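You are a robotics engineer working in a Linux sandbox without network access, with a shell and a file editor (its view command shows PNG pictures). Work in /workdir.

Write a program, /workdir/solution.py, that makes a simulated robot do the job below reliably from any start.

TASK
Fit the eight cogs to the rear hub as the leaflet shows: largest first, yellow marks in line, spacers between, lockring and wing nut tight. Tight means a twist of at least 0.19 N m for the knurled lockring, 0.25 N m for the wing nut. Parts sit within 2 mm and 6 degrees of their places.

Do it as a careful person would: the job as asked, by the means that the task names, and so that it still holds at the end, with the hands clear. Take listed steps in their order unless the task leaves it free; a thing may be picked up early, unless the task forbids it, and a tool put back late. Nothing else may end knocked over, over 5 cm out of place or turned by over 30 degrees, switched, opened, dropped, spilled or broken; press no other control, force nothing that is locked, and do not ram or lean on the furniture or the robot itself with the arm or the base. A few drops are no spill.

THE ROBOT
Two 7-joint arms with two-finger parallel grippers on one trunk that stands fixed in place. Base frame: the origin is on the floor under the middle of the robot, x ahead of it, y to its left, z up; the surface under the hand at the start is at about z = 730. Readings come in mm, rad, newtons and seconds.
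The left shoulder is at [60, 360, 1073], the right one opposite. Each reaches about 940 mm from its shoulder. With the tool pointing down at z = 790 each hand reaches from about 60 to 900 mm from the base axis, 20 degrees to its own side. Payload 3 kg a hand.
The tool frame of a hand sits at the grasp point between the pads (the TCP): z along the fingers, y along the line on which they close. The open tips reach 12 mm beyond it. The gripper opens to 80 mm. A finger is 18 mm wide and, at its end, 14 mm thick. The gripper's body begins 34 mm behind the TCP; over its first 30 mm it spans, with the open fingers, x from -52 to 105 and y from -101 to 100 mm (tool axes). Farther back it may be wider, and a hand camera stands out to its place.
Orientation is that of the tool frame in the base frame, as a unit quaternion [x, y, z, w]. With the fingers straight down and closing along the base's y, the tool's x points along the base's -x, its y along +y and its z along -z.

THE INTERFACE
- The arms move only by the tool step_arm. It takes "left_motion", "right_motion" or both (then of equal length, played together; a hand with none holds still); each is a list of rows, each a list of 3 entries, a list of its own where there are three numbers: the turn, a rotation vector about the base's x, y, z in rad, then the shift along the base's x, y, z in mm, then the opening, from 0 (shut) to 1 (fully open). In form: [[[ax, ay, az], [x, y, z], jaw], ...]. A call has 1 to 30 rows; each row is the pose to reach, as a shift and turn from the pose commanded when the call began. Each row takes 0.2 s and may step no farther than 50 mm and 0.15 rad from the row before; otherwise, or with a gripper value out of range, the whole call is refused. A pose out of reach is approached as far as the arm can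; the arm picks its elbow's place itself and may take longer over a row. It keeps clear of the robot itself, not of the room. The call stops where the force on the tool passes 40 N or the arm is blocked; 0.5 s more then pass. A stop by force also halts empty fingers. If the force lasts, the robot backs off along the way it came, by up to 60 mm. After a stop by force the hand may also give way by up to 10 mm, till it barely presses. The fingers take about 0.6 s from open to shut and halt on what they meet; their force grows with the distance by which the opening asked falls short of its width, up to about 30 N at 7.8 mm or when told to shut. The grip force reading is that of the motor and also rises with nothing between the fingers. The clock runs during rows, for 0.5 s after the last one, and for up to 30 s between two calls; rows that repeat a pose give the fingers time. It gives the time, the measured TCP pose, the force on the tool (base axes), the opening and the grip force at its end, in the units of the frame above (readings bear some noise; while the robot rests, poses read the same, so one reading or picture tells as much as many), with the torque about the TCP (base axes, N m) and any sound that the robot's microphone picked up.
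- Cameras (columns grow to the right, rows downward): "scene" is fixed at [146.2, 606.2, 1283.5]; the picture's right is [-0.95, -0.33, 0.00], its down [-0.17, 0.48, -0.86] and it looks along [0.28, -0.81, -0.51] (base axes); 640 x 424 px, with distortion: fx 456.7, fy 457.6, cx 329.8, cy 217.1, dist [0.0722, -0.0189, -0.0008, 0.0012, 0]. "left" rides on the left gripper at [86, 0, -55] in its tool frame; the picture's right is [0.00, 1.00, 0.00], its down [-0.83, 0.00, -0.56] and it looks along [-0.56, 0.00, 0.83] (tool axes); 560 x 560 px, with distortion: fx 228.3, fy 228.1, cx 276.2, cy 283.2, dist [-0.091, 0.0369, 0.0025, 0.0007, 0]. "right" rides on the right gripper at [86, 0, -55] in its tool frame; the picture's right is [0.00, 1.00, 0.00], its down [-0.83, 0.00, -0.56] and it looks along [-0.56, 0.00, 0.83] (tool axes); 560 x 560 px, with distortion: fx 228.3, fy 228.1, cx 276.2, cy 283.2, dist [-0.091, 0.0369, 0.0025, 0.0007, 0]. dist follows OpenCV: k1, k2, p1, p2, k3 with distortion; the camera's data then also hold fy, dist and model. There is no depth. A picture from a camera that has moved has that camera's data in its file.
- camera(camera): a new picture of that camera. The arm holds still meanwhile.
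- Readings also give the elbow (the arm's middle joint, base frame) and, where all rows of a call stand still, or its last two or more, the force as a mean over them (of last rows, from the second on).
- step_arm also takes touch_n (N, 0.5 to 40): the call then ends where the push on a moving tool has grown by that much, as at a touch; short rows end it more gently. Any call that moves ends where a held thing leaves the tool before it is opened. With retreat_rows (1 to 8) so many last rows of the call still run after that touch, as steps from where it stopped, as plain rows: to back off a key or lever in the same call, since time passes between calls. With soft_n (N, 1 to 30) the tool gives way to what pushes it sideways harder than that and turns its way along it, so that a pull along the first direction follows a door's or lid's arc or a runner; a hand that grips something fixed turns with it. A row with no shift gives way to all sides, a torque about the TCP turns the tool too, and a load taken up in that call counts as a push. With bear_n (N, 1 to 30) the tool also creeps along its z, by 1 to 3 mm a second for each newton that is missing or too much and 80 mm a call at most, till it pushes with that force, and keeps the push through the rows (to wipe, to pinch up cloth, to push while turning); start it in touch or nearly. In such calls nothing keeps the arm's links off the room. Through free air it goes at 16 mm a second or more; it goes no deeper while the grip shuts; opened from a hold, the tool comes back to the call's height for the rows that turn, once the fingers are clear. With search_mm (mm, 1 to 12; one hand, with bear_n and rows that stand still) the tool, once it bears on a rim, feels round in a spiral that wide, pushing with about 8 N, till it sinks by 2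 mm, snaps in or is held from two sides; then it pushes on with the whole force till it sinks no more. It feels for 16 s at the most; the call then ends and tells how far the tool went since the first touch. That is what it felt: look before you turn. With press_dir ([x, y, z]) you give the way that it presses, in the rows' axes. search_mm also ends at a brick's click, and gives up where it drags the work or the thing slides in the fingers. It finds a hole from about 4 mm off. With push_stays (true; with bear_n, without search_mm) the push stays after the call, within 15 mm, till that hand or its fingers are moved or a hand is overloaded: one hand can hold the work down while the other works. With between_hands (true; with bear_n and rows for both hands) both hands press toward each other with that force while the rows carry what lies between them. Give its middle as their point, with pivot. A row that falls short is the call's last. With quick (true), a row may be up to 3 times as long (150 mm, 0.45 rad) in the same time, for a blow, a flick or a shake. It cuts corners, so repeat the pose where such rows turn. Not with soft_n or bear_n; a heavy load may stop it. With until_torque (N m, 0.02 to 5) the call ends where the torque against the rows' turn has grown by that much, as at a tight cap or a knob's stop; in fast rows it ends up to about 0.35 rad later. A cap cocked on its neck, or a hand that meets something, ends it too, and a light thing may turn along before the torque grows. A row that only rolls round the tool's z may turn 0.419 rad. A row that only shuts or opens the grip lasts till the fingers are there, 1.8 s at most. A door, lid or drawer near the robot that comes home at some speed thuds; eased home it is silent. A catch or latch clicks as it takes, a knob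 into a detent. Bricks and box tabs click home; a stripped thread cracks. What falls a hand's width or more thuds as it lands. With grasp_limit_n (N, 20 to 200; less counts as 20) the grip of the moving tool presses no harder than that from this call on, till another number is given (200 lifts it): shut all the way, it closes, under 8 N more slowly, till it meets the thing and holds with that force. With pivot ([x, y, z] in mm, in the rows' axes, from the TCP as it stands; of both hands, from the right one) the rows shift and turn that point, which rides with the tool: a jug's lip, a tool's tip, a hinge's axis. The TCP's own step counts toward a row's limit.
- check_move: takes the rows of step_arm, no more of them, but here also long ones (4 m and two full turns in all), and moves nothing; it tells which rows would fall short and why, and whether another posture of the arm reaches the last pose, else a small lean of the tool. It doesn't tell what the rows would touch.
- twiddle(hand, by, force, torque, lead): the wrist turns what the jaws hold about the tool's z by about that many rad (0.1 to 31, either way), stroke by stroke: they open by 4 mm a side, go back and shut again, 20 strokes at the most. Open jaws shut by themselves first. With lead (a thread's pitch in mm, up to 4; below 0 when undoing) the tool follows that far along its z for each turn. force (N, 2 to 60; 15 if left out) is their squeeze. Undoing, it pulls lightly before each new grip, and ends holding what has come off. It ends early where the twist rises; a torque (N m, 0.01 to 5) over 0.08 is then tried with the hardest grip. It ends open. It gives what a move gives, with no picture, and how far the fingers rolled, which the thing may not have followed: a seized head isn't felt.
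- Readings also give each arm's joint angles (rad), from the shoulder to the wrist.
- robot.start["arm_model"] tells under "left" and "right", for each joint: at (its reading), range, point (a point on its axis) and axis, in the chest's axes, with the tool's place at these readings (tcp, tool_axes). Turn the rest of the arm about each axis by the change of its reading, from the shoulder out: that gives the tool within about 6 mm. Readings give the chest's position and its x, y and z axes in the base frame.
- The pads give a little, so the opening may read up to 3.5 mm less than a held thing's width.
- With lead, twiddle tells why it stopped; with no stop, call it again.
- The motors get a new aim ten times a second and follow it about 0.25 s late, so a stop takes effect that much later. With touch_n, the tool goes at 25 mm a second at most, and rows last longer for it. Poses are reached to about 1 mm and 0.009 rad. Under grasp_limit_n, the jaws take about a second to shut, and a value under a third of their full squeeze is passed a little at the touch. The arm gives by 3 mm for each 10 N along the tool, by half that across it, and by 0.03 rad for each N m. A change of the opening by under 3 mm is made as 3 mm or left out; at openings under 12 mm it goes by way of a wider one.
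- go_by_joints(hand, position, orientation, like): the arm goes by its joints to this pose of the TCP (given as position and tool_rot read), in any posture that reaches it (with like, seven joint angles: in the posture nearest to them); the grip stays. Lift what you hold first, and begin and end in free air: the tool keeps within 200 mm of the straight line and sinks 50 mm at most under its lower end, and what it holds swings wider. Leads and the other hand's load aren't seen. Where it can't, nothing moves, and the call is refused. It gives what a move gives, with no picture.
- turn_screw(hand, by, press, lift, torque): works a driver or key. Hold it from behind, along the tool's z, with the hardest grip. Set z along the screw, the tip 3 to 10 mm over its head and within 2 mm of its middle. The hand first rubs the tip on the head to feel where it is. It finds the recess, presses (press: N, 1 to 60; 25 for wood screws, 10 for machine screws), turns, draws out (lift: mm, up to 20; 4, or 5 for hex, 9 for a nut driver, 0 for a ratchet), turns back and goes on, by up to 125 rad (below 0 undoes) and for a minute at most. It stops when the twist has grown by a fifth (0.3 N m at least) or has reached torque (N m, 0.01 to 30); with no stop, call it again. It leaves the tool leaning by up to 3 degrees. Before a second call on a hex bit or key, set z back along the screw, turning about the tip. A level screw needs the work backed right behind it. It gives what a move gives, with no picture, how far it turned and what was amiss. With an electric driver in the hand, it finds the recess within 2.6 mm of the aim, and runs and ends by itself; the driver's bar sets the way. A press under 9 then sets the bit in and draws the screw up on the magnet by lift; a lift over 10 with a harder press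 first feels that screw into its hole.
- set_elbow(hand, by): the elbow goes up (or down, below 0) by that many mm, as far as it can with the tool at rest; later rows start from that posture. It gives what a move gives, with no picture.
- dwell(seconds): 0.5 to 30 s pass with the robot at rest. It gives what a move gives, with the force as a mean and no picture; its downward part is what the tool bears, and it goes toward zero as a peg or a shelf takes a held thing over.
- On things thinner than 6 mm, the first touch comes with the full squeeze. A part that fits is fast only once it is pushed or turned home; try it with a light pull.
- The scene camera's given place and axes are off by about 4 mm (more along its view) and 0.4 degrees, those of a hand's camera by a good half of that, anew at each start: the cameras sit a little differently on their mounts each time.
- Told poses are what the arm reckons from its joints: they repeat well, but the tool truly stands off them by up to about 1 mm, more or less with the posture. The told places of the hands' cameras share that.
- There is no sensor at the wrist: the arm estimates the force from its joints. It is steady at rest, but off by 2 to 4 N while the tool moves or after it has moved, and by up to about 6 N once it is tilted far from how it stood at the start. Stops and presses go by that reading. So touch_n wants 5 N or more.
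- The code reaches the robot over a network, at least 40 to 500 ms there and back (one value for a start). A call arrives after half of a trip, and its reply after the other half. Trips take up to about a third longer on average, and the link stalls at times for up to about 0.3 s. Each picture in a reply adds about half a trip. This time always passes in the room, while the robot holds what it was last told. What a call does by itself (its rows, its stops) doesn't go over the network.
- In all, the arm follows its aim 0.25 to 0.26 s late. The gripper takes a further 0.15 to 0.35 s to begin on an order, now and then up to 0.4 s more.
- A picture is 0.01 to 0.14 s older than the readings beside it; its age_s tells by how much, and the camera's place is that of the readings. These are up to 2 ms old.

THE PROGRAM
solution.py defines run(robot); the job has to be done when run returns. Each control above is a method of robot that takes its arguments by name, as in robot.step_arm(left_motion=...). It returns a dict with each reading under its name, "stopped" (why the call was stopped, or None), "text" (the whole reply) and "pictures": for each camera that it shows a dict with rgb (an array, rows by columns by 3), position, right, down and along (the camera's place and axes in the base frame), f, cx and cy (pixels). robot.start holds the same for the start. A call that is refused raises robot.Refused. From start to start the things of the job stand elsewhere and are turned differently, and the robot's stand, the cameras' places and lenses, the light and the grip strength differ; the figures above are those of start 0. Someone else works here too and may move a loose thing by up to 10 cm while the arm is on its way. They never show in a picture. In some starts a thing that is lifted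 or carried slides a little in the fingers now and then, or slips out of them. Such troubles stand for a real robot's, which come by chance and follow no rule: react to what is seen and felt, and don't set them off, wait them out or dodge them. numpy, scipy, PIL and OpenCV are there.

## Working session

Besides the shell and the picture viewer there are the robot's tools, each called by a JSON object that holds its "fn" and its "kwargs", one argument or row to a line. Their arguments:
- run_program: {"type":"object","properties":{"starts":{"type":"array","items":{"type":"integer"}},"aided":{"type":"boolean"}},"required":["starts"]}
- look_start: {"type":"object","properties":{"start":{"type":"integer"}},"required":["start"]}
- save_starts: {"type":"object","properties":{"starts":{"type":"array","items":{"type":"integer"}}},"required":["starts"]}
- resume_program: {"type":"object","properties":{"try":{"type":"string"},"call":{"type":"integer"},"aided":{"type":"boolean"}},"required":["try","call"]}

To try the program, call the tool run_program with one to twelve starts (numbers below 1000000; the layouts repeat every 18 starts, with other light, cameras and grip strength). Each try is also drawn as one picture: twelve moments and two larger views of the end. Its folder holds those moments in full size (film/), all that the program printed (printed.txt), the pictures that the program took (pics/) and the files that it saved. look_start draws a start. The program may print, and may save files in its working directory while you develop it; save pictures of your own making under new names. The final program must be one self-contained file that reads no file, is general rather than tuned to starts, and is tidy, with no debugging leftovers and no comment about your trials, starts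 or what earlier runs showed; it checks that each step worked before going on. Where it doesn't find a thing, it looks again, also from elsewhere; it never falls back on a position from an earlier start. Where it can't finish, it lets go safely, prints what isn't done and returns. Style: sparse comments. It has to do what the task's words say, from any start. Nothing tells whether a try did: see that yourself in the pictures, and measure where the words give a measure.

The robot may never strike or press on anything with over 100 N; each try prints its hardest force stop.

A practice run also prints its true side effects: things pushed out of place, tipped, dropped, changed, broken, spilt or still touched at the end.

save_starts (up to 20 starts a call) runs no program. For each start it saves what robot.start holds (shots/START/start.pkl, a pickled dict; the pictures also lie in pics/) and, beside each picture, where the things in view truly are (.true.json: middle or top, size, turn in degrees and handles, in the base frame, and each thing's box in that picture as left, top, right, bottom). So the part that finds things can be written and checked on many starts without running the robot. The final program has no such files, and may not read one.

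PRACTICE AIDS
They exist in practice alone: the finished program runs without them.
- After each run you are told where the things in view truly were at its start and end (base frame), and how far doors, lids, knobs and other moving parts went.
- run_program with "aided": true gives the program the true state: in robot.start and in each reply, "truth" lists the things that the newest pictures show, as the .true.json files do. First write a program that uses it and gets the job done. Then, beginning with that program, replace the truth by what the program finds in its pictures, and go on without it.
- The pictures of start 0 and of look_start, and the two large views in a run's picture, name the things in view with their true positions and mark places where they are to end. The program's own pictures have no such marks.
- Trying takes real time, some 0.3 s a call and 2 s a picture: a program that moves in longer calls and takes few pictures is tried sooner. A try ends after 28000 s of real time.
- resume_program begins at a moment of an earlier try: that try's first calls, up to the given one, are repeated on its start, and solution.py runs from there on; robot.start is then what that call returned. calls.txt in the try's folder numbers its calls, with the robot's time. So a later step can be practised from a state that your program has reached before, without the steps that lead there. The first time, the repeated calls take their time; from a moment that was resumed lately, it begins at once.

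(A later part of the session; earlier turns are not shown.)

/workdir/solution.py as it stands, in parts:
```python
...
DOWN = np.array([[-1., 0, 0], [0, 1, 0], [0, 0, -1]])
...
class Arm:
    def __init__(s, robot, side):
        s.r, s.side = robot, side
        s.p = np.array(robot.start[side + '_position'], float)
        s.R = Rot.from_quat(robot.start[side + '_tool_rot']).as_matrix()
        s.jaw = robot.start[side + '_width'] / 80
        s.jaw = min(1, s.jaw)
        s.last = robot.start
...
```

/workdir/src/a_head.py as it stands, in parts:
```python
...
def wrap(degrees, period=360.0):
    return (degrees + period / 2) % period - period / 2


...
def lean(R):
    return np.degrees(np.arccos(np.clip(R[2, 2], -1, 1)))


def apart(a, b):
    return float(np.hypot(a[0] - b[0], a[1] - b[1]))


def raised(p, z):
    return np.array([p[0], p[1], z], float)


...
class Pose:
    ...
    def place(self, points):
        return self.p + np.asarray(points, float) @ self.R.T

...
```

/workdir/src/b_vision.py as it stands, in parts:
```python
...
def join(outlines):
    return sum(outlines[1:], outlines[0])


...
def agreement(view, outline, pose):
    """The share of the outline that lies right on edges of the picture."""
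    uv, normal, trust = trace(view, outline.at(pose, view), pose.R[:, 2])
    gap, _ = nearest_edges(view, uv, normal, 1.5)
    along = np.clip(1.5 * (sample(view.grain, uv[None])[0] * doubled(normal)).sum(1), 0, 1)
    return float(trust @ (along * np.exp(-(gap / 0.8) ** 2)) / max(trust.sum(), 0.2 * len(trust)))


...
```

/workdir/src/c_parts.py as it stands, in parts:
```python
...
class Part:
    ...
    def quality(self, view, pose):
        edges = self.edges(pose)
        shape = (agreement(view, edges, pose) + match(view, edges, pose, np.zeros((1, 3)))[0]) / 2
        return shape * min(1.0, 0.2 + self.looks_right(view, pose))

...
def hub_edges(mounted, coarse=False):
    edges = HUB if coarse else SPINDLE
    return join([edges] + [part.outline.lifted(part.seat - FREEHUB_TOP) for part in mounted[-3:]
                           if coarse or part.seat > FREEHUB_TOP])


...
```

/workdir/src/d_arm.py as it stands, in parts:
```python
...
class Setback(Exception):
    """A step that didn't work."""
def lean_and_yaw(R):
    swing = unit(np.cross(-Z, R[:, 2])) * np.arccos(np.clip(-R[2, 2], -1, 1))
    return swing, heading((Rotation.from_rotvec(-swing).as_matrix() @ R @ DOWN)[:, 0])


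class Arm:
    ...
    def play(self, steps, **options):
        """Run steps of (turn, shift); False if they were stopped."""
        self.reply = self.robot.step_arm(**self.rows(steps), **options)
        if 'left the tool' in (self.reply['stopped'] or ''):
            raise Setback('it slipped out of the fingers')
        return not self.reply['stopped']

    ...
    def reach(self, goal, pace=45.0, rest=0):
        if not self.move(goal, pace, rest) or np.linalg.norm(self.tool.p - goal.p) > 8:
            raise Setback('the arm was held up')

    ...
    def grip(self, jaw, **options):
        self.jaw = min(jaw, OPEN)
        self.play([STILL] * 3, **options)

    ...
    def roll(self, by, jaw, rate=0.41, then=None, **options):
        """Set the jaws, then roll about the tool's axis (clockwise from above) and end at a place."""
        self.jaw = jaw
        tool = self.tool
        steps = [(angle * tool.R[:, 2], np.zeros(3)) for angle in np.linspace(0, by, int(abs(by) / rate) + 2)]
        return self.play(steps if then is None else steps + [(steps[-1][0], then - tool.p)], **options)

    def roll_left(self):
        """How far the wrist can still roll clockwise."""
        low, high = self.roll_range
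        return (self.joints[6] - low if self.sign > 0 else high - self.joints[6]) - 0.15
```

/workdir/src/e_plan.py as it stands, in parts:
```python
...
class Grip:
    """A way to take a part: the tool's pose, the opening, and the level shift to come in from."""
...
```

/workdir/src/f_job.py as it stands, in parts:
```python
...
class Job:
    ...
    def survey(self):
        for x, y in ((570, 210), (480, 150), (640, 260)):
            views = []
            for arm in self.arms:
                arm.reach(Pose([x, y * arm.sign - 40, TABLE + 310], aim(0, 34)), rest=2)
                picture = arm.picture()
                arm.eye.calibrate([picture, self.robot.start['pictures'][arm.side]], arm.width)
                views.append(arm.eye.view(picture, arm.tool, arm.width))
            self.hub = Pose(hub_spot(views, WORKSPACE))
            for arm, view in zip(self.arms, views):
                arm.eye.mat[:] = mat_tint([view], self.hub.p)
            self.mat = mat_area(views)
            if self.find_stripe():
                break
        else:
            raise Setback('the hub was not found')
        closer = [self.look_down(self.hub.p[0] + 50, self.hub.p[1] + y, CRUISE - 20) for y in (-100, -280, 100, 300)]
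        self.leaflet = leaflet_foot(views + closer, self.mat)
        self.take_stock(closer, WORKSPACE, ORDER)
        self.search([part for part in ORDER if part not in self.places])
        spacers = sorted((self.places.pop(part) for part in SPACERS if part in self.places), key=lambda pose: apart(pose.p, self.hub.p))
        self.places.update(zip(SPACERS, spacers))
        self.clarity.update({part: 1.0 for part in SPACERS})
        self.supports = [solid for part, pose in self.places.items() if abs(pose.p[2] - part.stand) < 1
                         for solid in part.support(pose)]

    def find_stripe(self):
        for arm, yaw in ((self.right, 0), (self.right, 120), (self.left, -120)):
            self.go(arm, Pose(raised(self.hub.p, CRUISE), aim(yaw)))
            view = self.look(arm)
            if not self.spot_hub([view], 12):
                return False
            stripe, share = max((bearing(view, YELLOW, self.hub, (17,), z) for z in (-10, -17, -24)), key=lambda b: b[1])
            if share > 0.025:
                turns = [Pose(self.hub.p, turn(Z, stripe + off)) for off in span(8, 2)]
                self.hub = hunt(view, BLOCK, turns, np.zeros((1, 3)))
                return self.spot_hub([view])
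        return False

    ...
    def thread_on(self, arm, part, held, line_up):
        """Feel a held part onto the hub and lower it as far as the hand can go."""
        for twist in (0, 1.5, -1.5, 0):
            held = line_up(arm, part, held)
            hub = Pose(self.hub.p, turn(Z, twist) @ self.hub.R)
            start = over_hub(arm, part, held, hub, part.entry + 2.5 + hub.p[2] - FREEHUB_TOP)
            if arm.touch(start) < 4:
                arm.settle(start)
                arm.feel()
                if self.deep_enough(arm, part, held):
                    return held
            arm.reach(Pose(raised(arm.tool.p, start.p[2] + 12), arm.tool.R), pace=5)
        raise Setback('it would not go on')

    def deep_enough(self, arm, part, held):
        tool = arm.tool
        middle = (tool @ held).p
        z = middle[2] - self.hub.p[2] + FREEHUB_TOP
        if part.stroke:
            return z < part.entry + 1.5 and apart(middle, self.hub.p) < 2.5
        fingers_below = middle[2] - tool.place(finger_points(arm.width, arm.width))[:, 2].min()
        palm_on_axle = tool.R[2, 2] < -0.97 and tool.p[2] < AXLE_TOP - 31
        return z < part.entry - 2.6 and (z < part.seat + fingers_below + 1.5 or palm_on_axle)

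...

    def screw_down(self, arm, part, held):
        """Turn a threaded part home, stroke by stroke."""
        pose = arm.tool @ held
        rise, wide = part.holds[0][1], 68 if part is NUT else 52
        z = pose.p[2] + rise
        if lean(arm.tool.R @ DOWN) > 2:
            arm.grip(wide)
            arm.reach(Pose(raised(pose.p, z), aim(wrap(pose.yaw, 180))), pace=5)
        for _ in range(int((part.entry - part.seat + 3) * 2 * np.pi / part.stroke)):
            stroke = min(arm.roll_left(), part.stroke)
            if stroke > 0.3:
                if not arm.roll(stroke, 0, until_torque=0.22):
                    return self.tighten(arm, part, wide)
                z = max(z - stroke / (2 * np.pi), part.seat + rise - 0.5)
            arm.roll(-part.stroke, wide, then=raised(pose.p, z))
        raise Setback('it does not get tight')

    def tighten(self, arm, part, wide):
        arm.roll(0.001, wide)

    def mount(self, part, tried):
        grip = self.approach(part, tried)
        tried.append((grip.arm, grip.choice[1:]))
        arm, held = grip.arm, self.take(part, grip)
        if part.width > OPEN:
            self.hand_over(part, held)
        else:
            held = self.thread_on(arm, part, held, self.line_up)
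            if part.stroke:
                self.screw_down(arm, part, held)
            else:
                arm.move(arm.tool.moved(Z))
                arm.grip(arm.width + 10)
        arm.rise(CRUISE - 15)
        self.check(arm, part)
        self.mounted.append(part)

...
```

```bash
cd /workdir; python3 - <<'E'
import re
s=open('src/d_arm.py').read()
s=s.replace('''        """Set the jaws, then roll about the tool's axis (clockwise from above) and end at a place."""
        self.jaw = jaw
        tool = self.tool
        steps = [(angle * tool.R[:, 2], np.zeros(3)) for angle in np.linspace(0, by, int(abs(by) / rate) + 2)]
        return self.play(steps if then is None else steps + [(steps[-1][0], then - tool.p)], **options)''',
'''        """Set the jaws, then roll about the upright (clockwise from above) and end at a place."""
        self.jaw = jaw
        steps = [(-angle * Z, np.zeros(3)) for angle in np.linspace(0, by, int(abs(by) / rate) + 2)]
        return self.play(steps if then is None else steps + [(steps[-1][0], then - self.tool.p)], **options)''')
open('src/d_arm.py','w').write(s)
s=open('src/f_job.py').read()
s=s.replace("return z < part.entry + 1.5 and apart(middle, self.hub.p) < 2.5","return z < part.seat + 7.5 and apart(middle, self.hub.p) < 2.5")
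a=s.index("    def screw_down("); b=s.index("    def mount(")
s=s[:a]+'''    def screw_down(self, arm, part, held):
        """Turn a threaded part home, stroke by stroke."""
        pose = arm.tool @ held
        rise, wide = part.holds[0][1], 68 if part is NUT else 52
        z = pose.p[2] + rise
        if lean(arm.tool.R @ DOWN) > 2:
            arm.grip(wide)
            arm.reach(Pose(raised(pose.p, z), aim(wrap(pose.yaw, 180))), pace=5, rest=1)
        arm.roll(min(arm.roll_left() - part.stroke, 0), 0)
        for _ in range(int(9 * 2 * np.pi / part.stroke)):
            if not arm.roll(part.stroke, 0, until_torque=0.16) and self.tighten(arm, part, wide):
                return arm.grip(wide)
            z = max(z - part.stroke / (2 * np.pi), part.seat + rise - 0.5)
            arm.roll(-part.stroke, wide, then=raised(pose.p, z))
        raise Setback('it does not get tight')

    def tighten(self, arm, part, wide):
        return True

'''+s[b:]
open('src/f_job.py','w').write(s)
E
cat > src/z_log.py <<'E'


# ================================================================ dev
import pickle, time, traceback, builtins, functools
np.set_printoptions(suppress=True, linewidth=250, precision=1)
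_log = open('log.txt', 'w')
_S = dict(call=0, t=0.0, depth=0, truth={}, part=None, job=None)
_looks = []
def print(*a, **k):
    builtins.print('%6.1f #%d' % (_S['t'], _S['call']) + ' ' * (1 + _S['depth']), *a, **k, file=_log); _log.flush()
def _fmt(v):
    if isinstance(v, Pose): return 'P(%.1f %.1f %.1f y%.1f l%.1f)' % (*v.p, v.yaw, lean(v.R))
    if isinstance(v, Part): return v.name
    if isinstance(v, Arm): return v.side
    if isinstance(v, Grip): return 'Grip(%s %s %s)' % (v.arm.side, _tool(v.tool), v.choice[1:])
    if isinstance(v, View): return 'v'
    if isinstance(v, (float, np.floating)): return '%.2f' % v
    if isinstance(v, (list, tuple)): return '[' + ','.join(_fmt(x) for x in v[:6]) + ']'
    if callable(v): return 'f'
    return str(v)
def _tool(t):
    s, y = lean_and_yaw(t.R); return '%.1f %.1f %.1f y%.1f t%.1f' % (*t.p, y, np.degrees(np.linalg.norm(s)))
NAMES = {21: 'twenty-one', 19: 'nineteen', 17: 'seventeen', 16: 'sixteen', 15: 'fifteen', 14: 'fourteen', 13: 'thirteen', 12: 'twelve'}
def _key(part): return NAMES[part.teeth] if part.teeth else 'spacer' if part in SPACERS else part.name.split()[-1]
def _true(part, near=None):
    c = [t for t in _S.get('now', []) if _key(part) in t['name']]
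    if near is not None: c = sorted(c, key=lambda t: np.linalg.norm(np.array(t['centre']) - near))[:1]
    return [(t['centre'], t['yaw'], t['tilt']) for t in c]
class _Robot:
    def __init__(s, r): s.r, s.start, s.Refused = r, r.start, r.Refused
    def __getattr__(s, name):
        def call(**k):
            _S['call'] += 1
            try: o = getattr(s.r, name)(**k)
            except s.r.Refused as e:
                print('REFUSED', name, str(e)[:200]); raise
            _S['t'] = o.get('time_s', _S['t'])
            if 'truth' in o: _S['now'] = o['truth']
            if name != 'camera':
                opts = {a: b for a, b in k.items() if not a.endswith('motion')}
                for side in ('left', 'right'):
                    if side + '_motion' in k or k.get('hand') == side or name == 'dwell' and side == 'right':
                        t = Pose(o[side + '_position'], Rotation.from_quat(o[side + '_tool_rot']).as_matrix())
                        notes = [l[:150] for l in o['text'].split('\n') if l and not l.startswith(('left_', 'right_', 'time', 'chest', 'truth'))]
                        print('.', side[0], name[:4], len(k.get(side + '_motion', [])), _tool(t), 'w', o[side + '_width'], 'g', o[side + '_finger_force'], 'F', o[side + '_ft_force'], 'Tz', o[side + '_wrist_torque'][2],
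                              'q', ' '.join('%.1f' % q for q in o[side + '_joint angles']), opts or '', notes or '')
            if _S['t'] > _S.get('limit', 1e9):
                _S['limit'] = 1e9; raise TimeoutError
            return o
        return call
def _trace(cls, name, after=None):
    f = getattr(cls, name)
    @functools.wraps(f)
    def g(self, *a, **k):
        t = time.process_time()
        print('>', name, *map(_fmt, a)); _S['depth'] += 1
        try: r = f(self, *a, **k)
        except Setback as e:
            _S['depth'] -= 1; print('!', name, e); raise
        _S['depth'] -= 1
        print('<', name, _fmt(r), 'cpu %.1f' % (time.process_time() - t), *([after(self, r, *a)] if after else []))
        return r
    setattr(cls, name, g)
_look = Arm.look
def _look2(self):
    v = _look(self); j = _S['job']
    _looks.append(dict(call=_S['call'], side=self.side, p=self.tool.p, R=self.tool.R, width=self.width, mount=(self.eye.mount.p, self.eye.mount.R), mat=self.eye.mat.copy(),
                       hub=(j.hub.p, j.hub.R), mounted=[ORDER.index(p) for p in j.mounted], part=_S['part'], truth=_S.get('now'), by=[f.name for f in traceback.extract_stack()[-9:-1] if f.name not in ('g', 'look')]))
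    pickle.dump(_looks, open('looks.pkl', 'wb'))
    print('look', self.side); return v
Arm.look = _look2
_pin = pin_down
def pin_down(view, part, pose, reach=3.0):
    q, p = _pin(view, part, pose, reach)
    if reach != 3.0: print('pin', part.name, '%.2f' % q, _fmt(p), 'true', _true(part, p.p))
    return q, p
_cal = Eye.calibrate
def _cal2(self, *a):
    q = _cal(self, *a); print('calibrate %.2f' % q, self.mount.p - self.told.p); return q
Eye.calibrate = _cal2
def _stock(j, r, *a): return ' '.join('%s:%.2f(%.0f %.0f %.0f)' % (p.name[:2] + p.name[-1], j.clarity.get(p, 0), *j.places[p].p) for p in a[2] if p in j.places)
exec(open('/workdir/src/zz_exp.py').read()) if False else None
#EXP
for _n in 'survey find_stripe search approach take line_up thread_on hand_over screw_down tighten check mount'.split() + globals().get('MORE', []):
    if hasattr(Job, _n): _trace(Job, _n)
_trace(Job, 'spot_hub', lambda j, r, v, *a: '%s agree %.2f' % (_fmt(j.hub), agreement(v[0], hub_edges(j.mounted), j.hub)))
_trace(Job, 'take_stock', _stock)
_trace(Job, 'in_hand', lambda j, r, v, part, *a: r and 'q %.2f true %s' % (part.quality(v, r), _true(part, r.p)))
_trace(Job, 'deep_enough', lambda j, r, arm, part, held: _fmt(arm.tool @ held))
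_fit_part = Job.fit_part
def _fit2(self, part):
    if part not in _S.get('only', ORDER): return
    _S['part'] = ORDER.index(part); print('=========', part.name); _fit_part(self, part)
Job.fit_part = _fit2
_init = Job.__init__
def _init2(self, robot): _init(self, robot); _S['job'] = self
Job.__init__ = _init2
_SLEEVES = [(309,-126),(371,99),(420,200),(653,-27),(265,-247),(578,-242),(695,-82),(658,-40),(491,113),(318,-201),(559,-31),(485,240),(516,124),(383,-237),(376,255),(395,-386),(542,93),(348,88)]
_run = run
def run(robot):
    s = [t for t in robot.start.get('truth', []) if t['name'].startswith('axle')]
    _S['layout'] = int(np.argmin([np.hypot(s[0]['centre'][0] - x, s[0]['centre'][1] - y) for x, y in _SLEEVES])) if s else -1
    print('layout', _S['layout'])
    if 'setup' in globals(): setup(_S['layout'], robot)
    try: _run(_Robot(robot))
    except TimeoutError: print('time limit')
    except Exception: print(traceback.format_exc()); builtins.print('CRASH')
    print('end')
E
sed -i '/zz_exp/d' src/z_log.py
cat > dev/build.sh <<'E'
#!/bin/bash
# build.sh [clean | expfile]
cd /workdir
cat src/[a-y]_*.py > /tmp/sol.py
if [ "$1" != clean ]; then
python3 - "$1" <<'P'
import sys
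z=open('/workdir/src/z_log.py').read()
if sys.argv[1]: z=z.replace('#EXP',open(sys.argv[1]).read())
open('/tmp/sol.py','a').write(z)
P
fi
python3 -m py_compile /tmp/sol.py && cp /tmp/sol.py solution.py && wc -l solution.py
E
chmod +x dev/build.sh
cat > dev/exp1.py <<'E'
def setup(n, robot):
    _S['limit'] = 330
    _S['only'] = {9: ORDER[:6], 0: ORDER[15:], 4: ORDER[16:], 6: ORDER[1:8], 7: [NUT] if False else ORDER[16:], 10: [LOCKRING, SPACERS[0]][:1]}.get(n, ORDER)
def _tighten(self, arm, part, wide):
    self.robot.camera(camera=arm.side)
    if arm.roll_left() < 1.0: arm.roll(-np.pi, wide)
    else: arm.grip(arm.width + 6)
    arm.roll(0.001, 0)
    for k in range(3): self.robot.dwell(seconds=0.5)
    for k in range(3):
        arm.roll(0.25, 0, rate=0.02, until_torque=0.12 if part is LOCKRING else 0.15)
        for k in range(3): self.robot.dwell(seconds=0.5)
        self.robot.camera(camera=arm.side)
    return True
Job.tighten = _tighten
E
dev/build.sh dev/exp1.py
```

```text
1407 solution.py
```

{"fn": "run_program", "kwargs": {
  "starts": [9,0,4,6,7,10],
  "aided": true
}}

```text
start 9: the program ran to its end; ended at 66 s after 31 calls; force stops 0; side effects: wh cog21 is still touched; picture: runs/021_start9/film.png
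truly, at the start (base frame, mm): twenty-one tooth cog middle [445.0, 150.0, 762.0], turned -80.0 degrees; cog spacer middle [550.0, -190.0, 756.0], turned -90.0 degrees; nineteen tooth cog middle [340.0, 245.0, 762.0], turned -115.0 degrees; cog spacer middle [550.0, -270.0, 756.0], turned -90.0 degrees; seventeen tooth cog middle [560.0, 150.0, 762.0], turned -60.0 degrees; cog spacer middle [550.0, -350.0, 756.0], turned -90.0 degrees; sixteen tooth cog middle [560.0, 255.0, 762.0], turned -105.0 degrees; cog spacer middle [475.0, -230.0, 756.0], turned -90.0 degrees; fifteen tooth cog middle [332.0, 135.0, 762.0], turned -90.0 degrees; cog spacer middle [475.0, -310.0, 756.0], turned -90.0 degrees; fourteen tooth cog middle [445.0, 260.0, 762.0], turned -70.0 degrees; cog spacer middle [475.0, -390.0, 756.0], turned -90.0 degrees; thirteen tooth cog middle [560.0, 55.0, 762.0], turned -125.0 degrees; cog spacer middle [400.0, -190.0, 756.0], turned -90.0 degrees; twelve tooth cog middle [445.0, 47.0, 762.0], turned -75.0 degrees; axle sleeve middle [318.0, -201.0, 748.0], turned 1.0 degrees
truly, at the end (base frame, mm): twenty-one tooth cog middle [480.0, -136.0, 923.0], turned -90.0 degrees; cog spacer middle [550.0, -190.0, 756.0], turned -90.0 degrees; nineteen tooth cog middle [340.0, 245.0, 762.0], turned -115.0 degrees; cog spacer middle [550.0, -270.0, 756.0], turned -90.0 degrees; seventeen tooth cog middle [560.0, 150.0, 762.0], turned -60.0 degrees; cog spacer middle [550.0, -350.0, 756.0], turned -90.0 degrees; sixteen tooth cog middle [560.0, 255.0, 762.0], turned -105.0 degrees; cog spacer middle [475.0, -230.0, 756.0], turned -90.0 degrees; fifteen tooth cog middle [332.0, 135.0, 762.0], turned -90.0 degrees; cog spacer middle [475.0, -310.0,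 756.0], turned -90.0 degrees; fourteen tooth cog middle [445.0, 260.0, 762.0], turned -70.0 degrees; cog spacer middle [475.0, -390.0, 756.0], turned -90.0 degrees; thirteen tooth cog middle [560.0, 55.0, 762.0], turned -125.0 degrees; cog spacer middle [400.0, -190.0, 756.0], turned -90.0 degrees; twelve tooth cog middle [445.0, 47.0, 762.0], turned -75.0 degrees; axle sleeve middle [318.0, -201.0, 748.0], turned 1.0 degrees
CRASH

start 0: the program ran to its end; ended at 43 s after 26 calls; force stops 0; side effects: wh lockring is still touched; picture: runs/021_start0/film.png
truly, at the start (base frame, mm): twenty-one tooth cog middle [445.0, 50.0, 762.0], turned -80.0 degrees; cog spacer middle [550.0, -290.0, 756.0], turned -90.0 degrees; nineteen tooth cog middle [340.0, 145.0, 762.0], turned -115.0 degrees; cog spacer middle [550.0, -370.0, 756.0], turned -90.0 degrees; seventeen tooth cog middle [560.0, 50.0, 762.0], turned -60.0 degrees; cog spacer middle [550.0, -450.0, 756.0], turned -90.0 degrees; sixteen tooth cog middle [560.0, 155.0, 762.0], turned -105.0 degrees; cog spacer middle [475.0, -330.0, 756.0], turned -90.0 degrees; fifteen tooth cog middle [332.0, 35.0, 762.0], turned -90.0 degrees; cog spacer middle [475.0, -410.0, 756.0], turned -90.0 degrees; fourteen tooth cog middle [445.0, 160.0, 762.0], turned -70.0 degrees; cog spacer middle [475.0, -490.0, 756.0], turned -90.0 degrees; thirteen tooth cog middle [560.0, -45.0, 762.0], turned -125.0 degrees; cog spacer middle [400.0, -290.0, 756.0], turned -90.0 degrees; twelve tooth cog middle [445.0, -53.0, 762.0], turned -75.0 degrees; axle sleeve middle [309.0, -126.0, 748.0], turned 16.0 degrees
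truly, at the end (base frame, mm): twenty-one tooth cog middle [445.0, 50.0, 762.0], turned -80.0 degrees; cog spacer middle [550.0, -290.0, 756.0], turned -90.0 degrees; nineteen tooth cog middle [340.0, 145.0, 762.0], turned -115.0 degrees; cog spacer middle [550.0, -370.0, 756.0], turned -90.0 degrees; seventeen tooth cog middle [560.0, 50.0, 762.0], turned -60.0 degrees; cog spacer middle [550.0, -450.0, 756.0], turned -90.0 degrees; sixteen tooth cog middle [560.0, 155.0, 762.0], turned -105.0 degrees; cog spacer middle [475.0, -330.0, 756.0], turned -90.0 degrees; fifteen tooth cog middle [332.0, 35.0, 762.0], turned -90.0 degrees; cog spacer middle [475.0, -410.0, 756.0], turned -90.0 degrees; fourteen tooth cog middle [445.0, 160.0, 762.0], turned -70.0 degrees; cog spacer middle [475.0, -490.0, 756.0], turned -90.0 degrees; thirteen tooth cog middle [560.0, -45.0, 762.0], turned -125.0 degrees; cog spacer middle [400.0, -290.0, 756.0], turned -90.0 degrees; twelve tooth cog middle [445.0, -53.0, 762.0], turned -75.0 degrees; axle sleeve middle [309.0, -126.0, 748.0], turned 16.0 degrees
CRASH

start 4: the program ran to its end; ended at 134 s after 79 calls; force stops 4, the hardest at 46 N; side effects: none; picture: runs/021_start4/film.png
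truly, at the start (base frame, mm): twenty-one tooth cog middle [445.0, 150.0, 762.0], turned -80.0 degrees; cog spacer middle [550.0, -190.0, 756.0], turned -90.0 degrees; nineteen tooth cog middle [340.0, 245.0, 762.0], turned -115.0 degrees; cog spacer middle [550.0, -270.0, 756.0], turned -90.0 degrees; seventeen tooth cog middle [560.0, 150.0, 762.0], turned -60.0 degrees; cog spacer middle [550.0, -350.0, 756.0], turned -90.0 degrees; sixteen tooth cog middle [560.0, 255.0, 762.0], turned -105.0 degrees; cog spacer middle [475.0, -230.0, 756.0], turned -90.0 degrees; fifteen tooth cog middle [332.0, 135.0, 762.0], turned -90.0 degrees; cog spacer middle [475.0, -310.0, 756.0], turned -90.0 degrees; fourteen tooth cog middle [445.0, 260.0, 762.0], turned -70.0 degrees; cog spacer middle [475.0, -390.0, 756.0], turned -90.0 degrees; thirteen tooth cog middle [560.0, 55.0, 762.0], turned -125.0 degrees; cog spacer middle [400.0, -190.0, 756.0], turned -90.0 degrees; twelve tooth cog middle [445.0, 47.0, 762.0], turned -75.0 degrees; axle sleeve middle [265.0, -247.0, 739.0], turned 88.0 degrees
truly, at the end (base frame, mm): twenty-one tooth cog middle [445.0, 150.0, 762.0], turned -80.0 degrees; cog spacer middle [550.0, -190.0, 756.0], turned -90.0 degrees; nineteen tooth cog middle [340.0, 245.0, 762.0], turned -115.0 degrees; cog spacer middle [550.0, -270.0, 756.0], turned -90.0 degrees; seventeen tooth cog middle [560.0, 150.0, 762.0], turned -60.0 degrees; cog spacer middle [550.0, -350.0, 756.0], turned -90.0 degrees; sixteen tooth cog middle [560.0, 255.0, 762.0], turned -105.0 degrees; cog spacer middle [475.0, -230.0, 756.0], turned -90.0 degrees; fifteen tooth cog middle [332.0, 135.0, 762.0], turned -90.0 degrees; cog spacer middle [475.0, -310.0,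 756.0], turned -90.0 degrees; fourteen tooth cog middle [445.0, 260.0, 762.0], turned -70.0 degrees; cog spacer middle [475.0, -390.0, 756.0], turned -90.0 degrees; thirteen tooth cog middle [560.0, 55.0, 762.0], turned -125.0 degrees; cog spacer middle [400.0, -190.0, 756.0], turned -90.0 degrees; twelve tooth cog middle [445.0, 47.0, 762.0], turned -75.0 degrees; axle sleeve middle [265.0, -247.0, 739.0], turned 88.0 degrees

start 6: the program ran to its end; ended at 37 s after 24 calls; force stops 0; side effects: wh spacer0 is still touched; picture: runs/021_start6/film.png
truly, at the start (base frame, mm): twenty-one tooth cog middle [545.0, 100.0, 762.0], turned -80.0 degrees; cog spacer middle [650.0, -240.0, 756.0], turned -90.0 degrees; nineteen tooth cog middle [440.0, 195.0, 762.0], turned -115.0 degrees; cog spacer middle [650.0, -320.0, 756.0], turned -90.0 degrees; seventeen tooth cog middle [660.0, 100.0, 762.0], turned -60.0 degrees; cog spacer middle [650.0, -400.0, 756.0], turned -90.0 degrees; sixteen tooth cog middle [660.0, 205.0, 762.0], turned -105.0 degrees; cog spacer middle [575.0, -280.0, 756.0], turned -90.0 degrees; fifteen tooth cog middle [432.0, 85.0, 762.0], turned -90.0 degrees; cog spacer middle [575.0, -360.0, 756.0], turned -90.0 degrees; fourteen tooth cog middle [545.0, 210.0, 762.0], turned -70.0 degrees; cog spacer middle [575.0, -440.0, 756.0], turned -90.0 degrees; thirteen tooth cog middle [660.0, 5.0, 762.0], turned -125.0 degrees; cog spacer middle [500.0, -240.0, 756.0], turned -90.0 degrees; twelve tooth cog middle [545.0, -3.0, 762.0], turned -75.0 degrees; axle sleeve middle [695.0, -82.0, 748.0], turned -22.0 degrees
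truly, at the end (base frame, mm): twenty-one tooth cog middle [545.0, 100.0, 762.0], turned -80.0 degrees; cog spacer middle [580.0, -185.0, 925.0], turned -92.0 degrees; nineteen tooth cog middle [440.0, 195.0, 762.0], turned -115.0 degrees; cog spacer middle [650.0, -320.0, 756.0], turned -90.0 degrees; seventeen tooth cog middle [660.0, 100.0, 762.0], turned -60.0 degrees; cog spacer middle [650.0, -400.0, 756.0], turned -90.0 degrees; sixteen tooth cog middle [660.0, 205.0, 762.0], turned -105.0 degrees; cog spacer middle [575.0, -280.0, 756.0], turned -90.0 degrees; fifteen tooth cog middle [432.0, 85.0, 762.0], turned -90.0 degrees; cog spacer middle [575.0, -360.0, 756.0], turned -90.0 degrees; fourteen tooth cog middle [545.0, 210.0, 762.0], turned -70.0 degrees; cog spacer middle [575.0, -440.0, 756.0], turned -90.0 degrees; thirteen tooth cog middle [660.0, 5.0, 762.0], turned -125.0 degrees; cog spacer middle [500.0, -240.0, 756.0], turned -90.0 degrees; twelve tooth cog middle [545.0, -3.0, 762.0], turned -75.0 degrees; axle sleeve middle [695.0, -82.0, 748.0], turned -22.0 degrees
CRASH

start 7: the program ran to its end; ended at 79 s after 47 calls; force stops 0; side effects: wh sleeve is still touched; picture: runs/021_start7/film.png
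truly, at the start (base frame, mm): twenty-one tooth cog middle [545.0, 200.0, 762.0], turned -80.0 degrees; cog spacer middle [650.0, -140.0, 756.0], turned -90.0 degrees; nineteen tooth cog middle [440.0, 295.0, 762.0], turned -115.0 degrees; cog spacer middle [650.0, -220.0, 756.0], turned -90.0 degrees; seventeen tooth cog middle [660.0, 200.0, 762.0], turned -60.0 degrees; cog spacer middle [650.0, -300.0, 756.0], turned -90.0 degrees; sixteen tooth cog middle [660.0, 305.0, 762.0], turned -105.0 degrees; cog spacer middle [575.0, -180.0, 756.0], turned -90.0 degrees; fifteen tooth cog middle [432.0, 185.0, 762.0], turned -90.0 degrees; cog spacer middle [575.0, -260.0, 756.0], turned -90.0 degrees; fourteen tooth cog middle [545.0, 310.0, 762.0], turned -70.0 degrees; cog spacer middle [575.0, -340.0, 756.0], turned -90.0 degrees; thirteen tooth cog middle [660.0, 105.0, 762.0], turned -125.0 degrees; cog spacer middle [500.0, -140.0, 756.0], turned -90.0 degrees; twelve tooth cog middle [545.0, 97.0, 762.0], turned -75.0 degrees; axle sleeve middle [658.0, -40.0, 748.0], turned -79.0 degrees
truly, at the end (base frame, mm): twenty-one tooth cog middle [545.0, 200.0, 762.0], turned -80.0 degrees; cog spacer middle [650.0, -140.0, 756.0], turned -90.0 degrees; nineteen tooth cog middle [440.0, 295.0, 762.0], turned -115.0 degrees; cog spacer middle [650.0, -220.0, 756.0], turned -90.0 degrees; seventeen tooth cog middle [660.0, 200.0, 762.0], turned -60.0 degrees; cog spacer middle [650.0, -300.0, 756.0], turned -90.0 degrees; sixteen tooth cog middle [660.0, 305.0, 762.0], turned -105.0 degrees; cog spacer middle [575.0, -180.0, 756.0], turned -90.0 degrees; fifteen tooth cog middle [432.0, 185.0, 762.0], turned -90.0 degrees; cog spacer middle [575.0, -260.0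, 756.0], turned -90.0 degrees; fourteen tooth cog middle [545.0, 310.0, 762.0], turned -70.0 degrees; cog spacer middle [575.0, -340.0, 756.0], turned -90.0 degrees; thirteen tooth cog middle [660.0, 105.0, 762.0], turned -125.0 degrees; cog spacer middle [500.0, -140.0, 756.0], turned -90.0 degrees; twelve tooth cog middle [545.0, 97.0, 762.0], turned -75.0 degrees; axle sleeve middle [580.0, -85.0, 933.0], turned -56.0 degrees
CRASH

start 10: the program ran to its end; ended at 52 s after 27 calls; force stops 0; side effects: wh lockring is still touched; picture: runs/021_start10/film.png
truly, at the start (base frame, mm): twenty-one tooth cog middle [445.0, 150.0, 762.0], turned -80.0 degrees; cog spacer middle [550.0, -190.0, 756.0], turned -90.0 degrees; nineteen tooth cog middle [340.0, 245.0, 762.0], turned -115.0 degrees; cog spacer middle [550.0, -270.0, 756.0], turned -90.0 degrees; seventeen tooth cog middle [560.0, 150.0, 762.0], turned -60.0 degrees; cog spacer middle [550.0, -350.0, 756.0], turned -90.0 degrees; sixteen tooth cog middle [560.0, 255.0, 762.0], turned -105.0 degrees; cog spacer middle [475.0, -230.0, 756.0], turned -90.0 degrees; fifteen tooth cog middle [332.0, 135.0, 762.0], turned -90.0 degrees; cog spacer middle [475.0, -310.0, 756.0], turned -90.0 degrees; fourteen tooth cog middle [445.0, 260.0, 762.0], turned -70.0 degrees; cog spacer middle [475.0, -390.0, 756.0], turned -90.0 degrees; thirteen tooth cog middle [560.0, 55.0, 762.0], turned -125.0 degrees; cog spacer middle [400.0, -190.0, 756.0], turned -90.0 degrees; twelve tooth cog middle [445.0, 47.0, 762.0], turned -75.0 degrees; axle sleeve middle [559.0, -31.0, 748.0], turned 22.0 degrees
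truly, at the end (base frame, mm): twenty-one tooth cog middle [445.0, 150.0, 762.0], turned -80.0 degrees; cog spacer middle [550.0, -190.0, 756.0], turned -90.0 degrees; nineteen tooth cog middle [340.0, 245.0, 762.0], turned -115.0 degrees; cog spacer middle [550.0, -270.0, 756.0], turned -90.0 degrees; seventeen tooth cog middle [560.0, 150.0, 762.0], turned -60.0 degrees; cog spacer middle [550.0, -350.0, 756.0], turned -90.0 degrees; sixteen tooth cog middle [560.0, 255.0, 762.0], turned -105.0 degrees; cog spacer middle [475.0, -230.0, 756.0], turned -90.0 degrees; fifteen tooth cog middle [332.0, 135.0, 762.0], turned -90.0 degrees; cog spacer middle [475.0, -310.0, 756.0], turned -90.0 degrees; fourteen tooth cog middle [445.0, 260.0, 762.0], turned -70.0 degrees; cog spacer middle [475.0, -390.0, 756.0], turned -90.0 degrees; thirteen tooth cog middle [560.0, 55.0, 762.0], turned -125.0 degrees; cog spacer middle [400.0, -190.0, 756.0], turned -90.0 degrees; twelve tooth cog middle [445.0, 47.0, 762.0], turned -75.0 degrees; axle sleeve middle [559.0, -31.0, 748.0], turned 22.0 degrees
CRASH
```

```bash
cd /workdir; cut -c1-260 runs/021_start9/log.txt
```

```text
   0.0 #0  layout 9
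   0.0 #0  > survey
   2.1 #1   . l step 7 570.2 169.6 1040.0 y-0.1 t34.0 w 80.0 g 0.1 F [-1.4, 1.5, -1.9] Tz 0.24 q 0.1 0.4 0.2 1.6 0.1 1.7 0.3  ["left joints allow a turn about the tool's z of: [4.712, -1.745]"]
   2.1 #2   calibrate 0.76 [ 0.5  3.8 -3.4]
   5.0 #3   . r step 7 569.4 -250.7 1040.2 y-0.1 t33.8 w 80.0 g 0.1 F [1.2, -2.9, -2.3] Tz 0.02 q 0.2 0.3 -0.0 1.7 0.1 1.7 0.2  ["right joints allow a turn about the tool's z of: [1.92, -3.84]"]
   5.0 #4   calibrate 0.77 [0.4 2.  1.3]
   5.0 #4   > find_stripe
   9.4 #5    . l step 5 479.7 224.6 979.5 y-0.1 t34.0 w 80.0 g 0.1 F [-1.5, 2.5, -0.4] Tz 0.31 q 0.1 0.1 0.1 2.1 0.1 1.5 0.2  ["left joints allow a turn about the tool's z of: [3.84, -1.745]"]
  11.6 #6    . r step 7 480.2 -65.9 949.9 y0.0 t0.3 w 80.0 g 0.1 F [-0.4, -0.9, -1.4] Tz 0.15 q 0.4 0.1 0.2 2.3 -0.0 0.7 0.6  ["right joints allow a turn about the tool's z of: [1.396, -4.189]"]
  11.6 #7    look right
  11.6 #7    > spot_hub [v] 12
  11.6 #7    < spot_hub True cpu 0.0 P(479.9 -65.4 870.5 y-0.2 l0.0) agree 0.65
  11.6 #7    > spot_hub [v]
  11.6 #7    < spot_hub True cpu 0.0 P(480.0 -65.5 870.5 y179.8 l0.0) agree 0.62
  11.6 #7   < find_stripe True cpu 0.1
  14.4 #8   . r step 7 530.0 -165.5 930.4 y0.2 t34.0 w 80.0 g 0.0 F [2.4, -4.4, -0.7] Tz -0.1 q 0.2 0.4 0.1 1.9 0.2 1.4 0.3  ["right joints allow a turn about the tool's z of: [1.92, -4.712]"]
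  14.4 #9   look right
  17.1 #10   . r step 6 530.4 -345.1 929.0 y0.2 t34.1 w 80.0 g 0.1 F [1.2, -3.6, -2.4] Tz -0.02 q 0.1 0.3 -0.0 2.0 0.0 1.4 0.0  ["right joints allow a turn about the tool's z of: [2.094, -3.665]"]
  17.1 #11   look right
  19.8 #12   . l step 7 530.0 33.7 930.7 y-0.1 t34.0 w 80.0 g 0.0 F [-2.0, 1.4, -1.3] Tz 0.25 q 0.3 0.6 0.3 1.6 0.2 1.5 0.5  ["left joints allow a turn about the tool's z of: [4.887, -1.745]"]
  19.8 #13   look left
  22.5 #14   . l step 7 530.4 234.9 929.7 y-0.0 t34.1 w 80.0 g 0.0 F [-2.7, 1.7, -1.2] Tz 0.1 q 0.1 0.3 0.1 2.0 0.1 1.4 0.2  ["left joints allow a turn about the tool's z of: [4.712, -1.92]"]
  22.5 #15   look left
  22.5 #15   > take_stock [v,v,v,v] [[200,800],[-620,480]] [21-tooth cog,spacer 1,19-tooth cog,spacer 2,17-tooth cog,spacer 3]
  22.5 #15   < take_stock None cpu 5.7 21g:0.65(445 149 762) sp1:0.73(550 -270 757) 19g:0.65(340 244 762) sp2:0.72(474 -311 756) 17g:0.63(561 150 762) sp3:0.71(400 -192 757) 16g:0.67(561 255 762) sp4:0.71(551 -191 757) 15g:0.66(332 134 762) sp5:0.70(551 -350 7
  22.5 #15   > search []
  22.5 #15   < search None cpu 0.0
  22.5 #15  < survey None cpu 8.4
  22.5 #15  ========= 21-tooth cog
  22.5 #15  > mount 21-tooth cog []
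  22.5 #15   > approach 21-tooth cog []
  32.0 #16    . l step 11 451.0 113.3 949.8 y-79.8 t0.2 w 80.0 g 0.1 F [0.1, 1.5, -0.2] Tz 0.05 q 0.2 -0.1 0.4 2.5 0.0 0.7 -0.9  ["left joints allow a turn about the tool's z of: [2.793, -2.967]"]
  34.0 #17    . l step 6 451.7 113.4 814.4 y-79.7 t0.1 w 80.0 g 0.0 F [-2.3, 1.1, 1.4] Tz 0.08 q 0.2 0.3 0.3 2.5 -0.2 0.4 -0.7  ["left joints allow a turn about the tool's z of: [3.491, -3.665]"]
  34.0 #18    look left
  34.0 #18    pin 21-tooth cog 0.61 P(444.8 150.6 762.0 y-169.8 l0.0) true [([445.0, 150.0, 762.0], -80.0, 0)]
  34.0 #18   < approach Grip(left 444.8 150.6 753.2 y-79.8 t0.0 ((0, -8.8), 36)) cpu 0.1
  34.0 #18   > take 21-tooth cog Grip(left 444.8 150.6 753.2 y-79.8 t0.0 ((0, -8.8), 36))
  38.0 #19    . l step 13 452.1 114.8 752.7 y-79.6 t0.5 w 80.0 g 0.1 F [-0.1, 0.6, 0.4] Tz 0.1 q 0.3 0.5 0.2 2.5 -0.3 0.2 -0.6 {'touch_n': 8} ["left joints allow a turn about the tool's z of: [3.665, -3.665]"]
  39.2 #20    . l step 2 451.2 114.6 753.8 y-79.6 t0.2 w 80.0 g 0.2 F [0.2, 0.5, 0.5] Tz 0.05 q 0.3 0.5 0.2 2.5 -0.3 0.2 -0.6  ["left joints allow a turn about the tool's z of: [3.665, -3.665]"]
  42.6 #21    . l step 13 444.1 151.3 752.9 y-80.2 t0.1 w 80.0 g 0.0 F [-1.5, 0.4, -1.0] Tz 0.08 q 0.3 0.4 0.1 2.5 -0.4 0.2 -0.6 {'touch_n': 8} ["left joints allow a turn about the tool's z of: [3.665, -3.84]"]
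  44.4 #22    . l step 3 444.2 151.2 752.9 y-80.2 t0.2 w 75.0 g 0.1 F [-1.6, 0.3, -0.9] Tz 0.09 q 0.3 0.4 0.1 2.5 -0.4 0.2 -0.6  ["left joints allow a turn about the tool's z of: [3.665, -3.84]"]
  47.0 #23    . l step 9 444.2 150.9 768.7 y-80.2 t0.1 w 75.1 g 0.4 F [-0.6, 0.1, -0.6] Tz -0.12 q 0.2 0.4 0.2 2.6 -0.3 0.2 -0.6  ["left joints allow a turn about the tool's z of: [3.665, -3.84]"]
  47.0 #23   < take P(0.0 0.0 -8.8 y-90.0 l180.0) cpu 0.0
  47.0 #23   > hand_over 21-tooth cog P(0.0 0.0 -8.8 y-90.0 l180.0)
  48.5 #24    . r step 1 530.4 -345.3 950.9 y0.2 t34.0 w 23.7 g 0.0 F [1.3, -3.1, -1.2] Tz -0.06 q 0.1 0.3 -0.0 2.0 0.0 1.5 0.0  ["right joints allow a turn about the tool's z of: [2.094, -3.665]"]
  50.8 #25    . r step 7 479.7 -265.2 979.4 y-0.2 t0.1 w 23.7 g 0.1 F [0.1, -1.1, -1.4] Tz 0.03 q 0.2 -0.2 0.1 2.6 0.0 0.8 0.2  ["right joints allow a turn about the tool's z of: [1.92, -4.014]"]
  54.0 #26    . r step 12 480.4 -266.5 951.2 y0.2 t90.0 w 23.7 g 0.1 F [7.0, -2.4, -0.8] Tz 1.12 q 0.1 0.3 -0.4 2.4 1.4 1.8 -1.2  ["right joints allow a turn about the tool's z of: [3.142, -2.443]"]
  54.0 #26    > line_up left 21-tooth cog P(0.0 0.0 -8.8 y-90.0 l180.0)
  56.0 #27     . r step 6 479.7 -425.0 979.1 y0.2 t89.9 w 23.7 g 0.1 F [5.4, -2.4, -1.6] Tz 0.9 q -0.1 0.4 -0.5 2.2 1.1 2.0 -1.2  ["right joints allow a turn about the tool's z of: [3.316, -2.443]"]
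  59.0 #28     . l step 11 443.8 150.6 930.0 y-80.2 t0.1 w 75.1 g 0.2 F [-0.7, -0.9, -1.6] Tz 0.1 q 0.1 -0.1 0.4 2.6 0.1 0.6 -0.9  ["left joints allow a turn about the tool's z of: [2.618, -2.967]"]
  63.8 #29     . l step 20 480.1 -135.4 949.9 y-90.2 t0.3 w 75.1 g 0.3 F [-1.6, 1.0, -1.6] Tz 0.13 q 0.4 0.5 0.5 1.8 -0.3 0.9 -0.5  ["left joints allow a turn about the tool's z of: [3.491, -2.793]"]
  65.6 #30     . l step 5 480.0 -135.3 916.8 y-90.2 t0.3 w 75.1 g 0.8 F [-1.6, 1.5, -0.7] Tz 0.01 q 0.5 0.5 0.5 1.8 -0.3 0.9 -0.5  ["left joints allow a turn about the tool's z of: [3.491, -2.793]"]
  65.6 #31     look left
  65.6 #31     > in_hand v 21-tooth cog P(480.0 -135.3 925.6 y179.8 l0.3) P(480.0 -135.3 916.8 y89.8 l179.7)
  65.6 #31      Traceback (most recent call last):
  File "solution.py", line 1404, in run
    try: _run(_Robot(robot))
         ~~~~^^^^^^^^^^^^^^^
  File "solution.py", line 1282, in run
    job.fit_part(part)
    ~~~~~~~~~~~~^^^^^^
  File "solution.py", line 1392, in _fit2
    _S['part'] = ORDER.index(part); print('=========', part.name); _fit_part(self, part)
                                                                   ~~~~~~~~~^^^^^^^^^^^^
  File "solution.py", line 1254, in fit_part
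    return self.mount(part, tried)
           ~~~~~~~~~~^^^^^^^^^^^^^
  File "solution.py", line 1342, in g
    try: r = f(self, *a, **k)
             ~^^^^^^^^^^^^^^^
  File "solution.py", line 1233, in mount
    self.hand_over(part, held)
    ~~~~~~~~~~~~~~^^^^^^^^^^^^
  File "solution.py", line 1342, in g
    try: r = f(self, *a, **k)
             ~^^^^^^^^^^^^^^^
  File "solution.py", line 1173, in hand_over
    held = self.line_up(giver, part, held)
  File "solution.py", line 1342, in g
    try: r = f(self, *a, **k)
             ~^^^^^^^^^^^^^^^
  File "solution.py", line 1131, in line_up
    pose = self.in_hand(view, part, arm.tool @ held, arm.tool)
  File "solution.py", line 1342, in g
    try: r = f(self, *a, **k)
             ~^^^^^^^^^^^^^^^
  File "solution.py", line 1117, in in_hand
    return poses[swung > steady + 0.04]
           ~~~~~^^^^^^^^^^^^^^^^^^^^^^^
TypeError: list indices must be integers or slices, not numpy.bool

  65.6 #31      end
```

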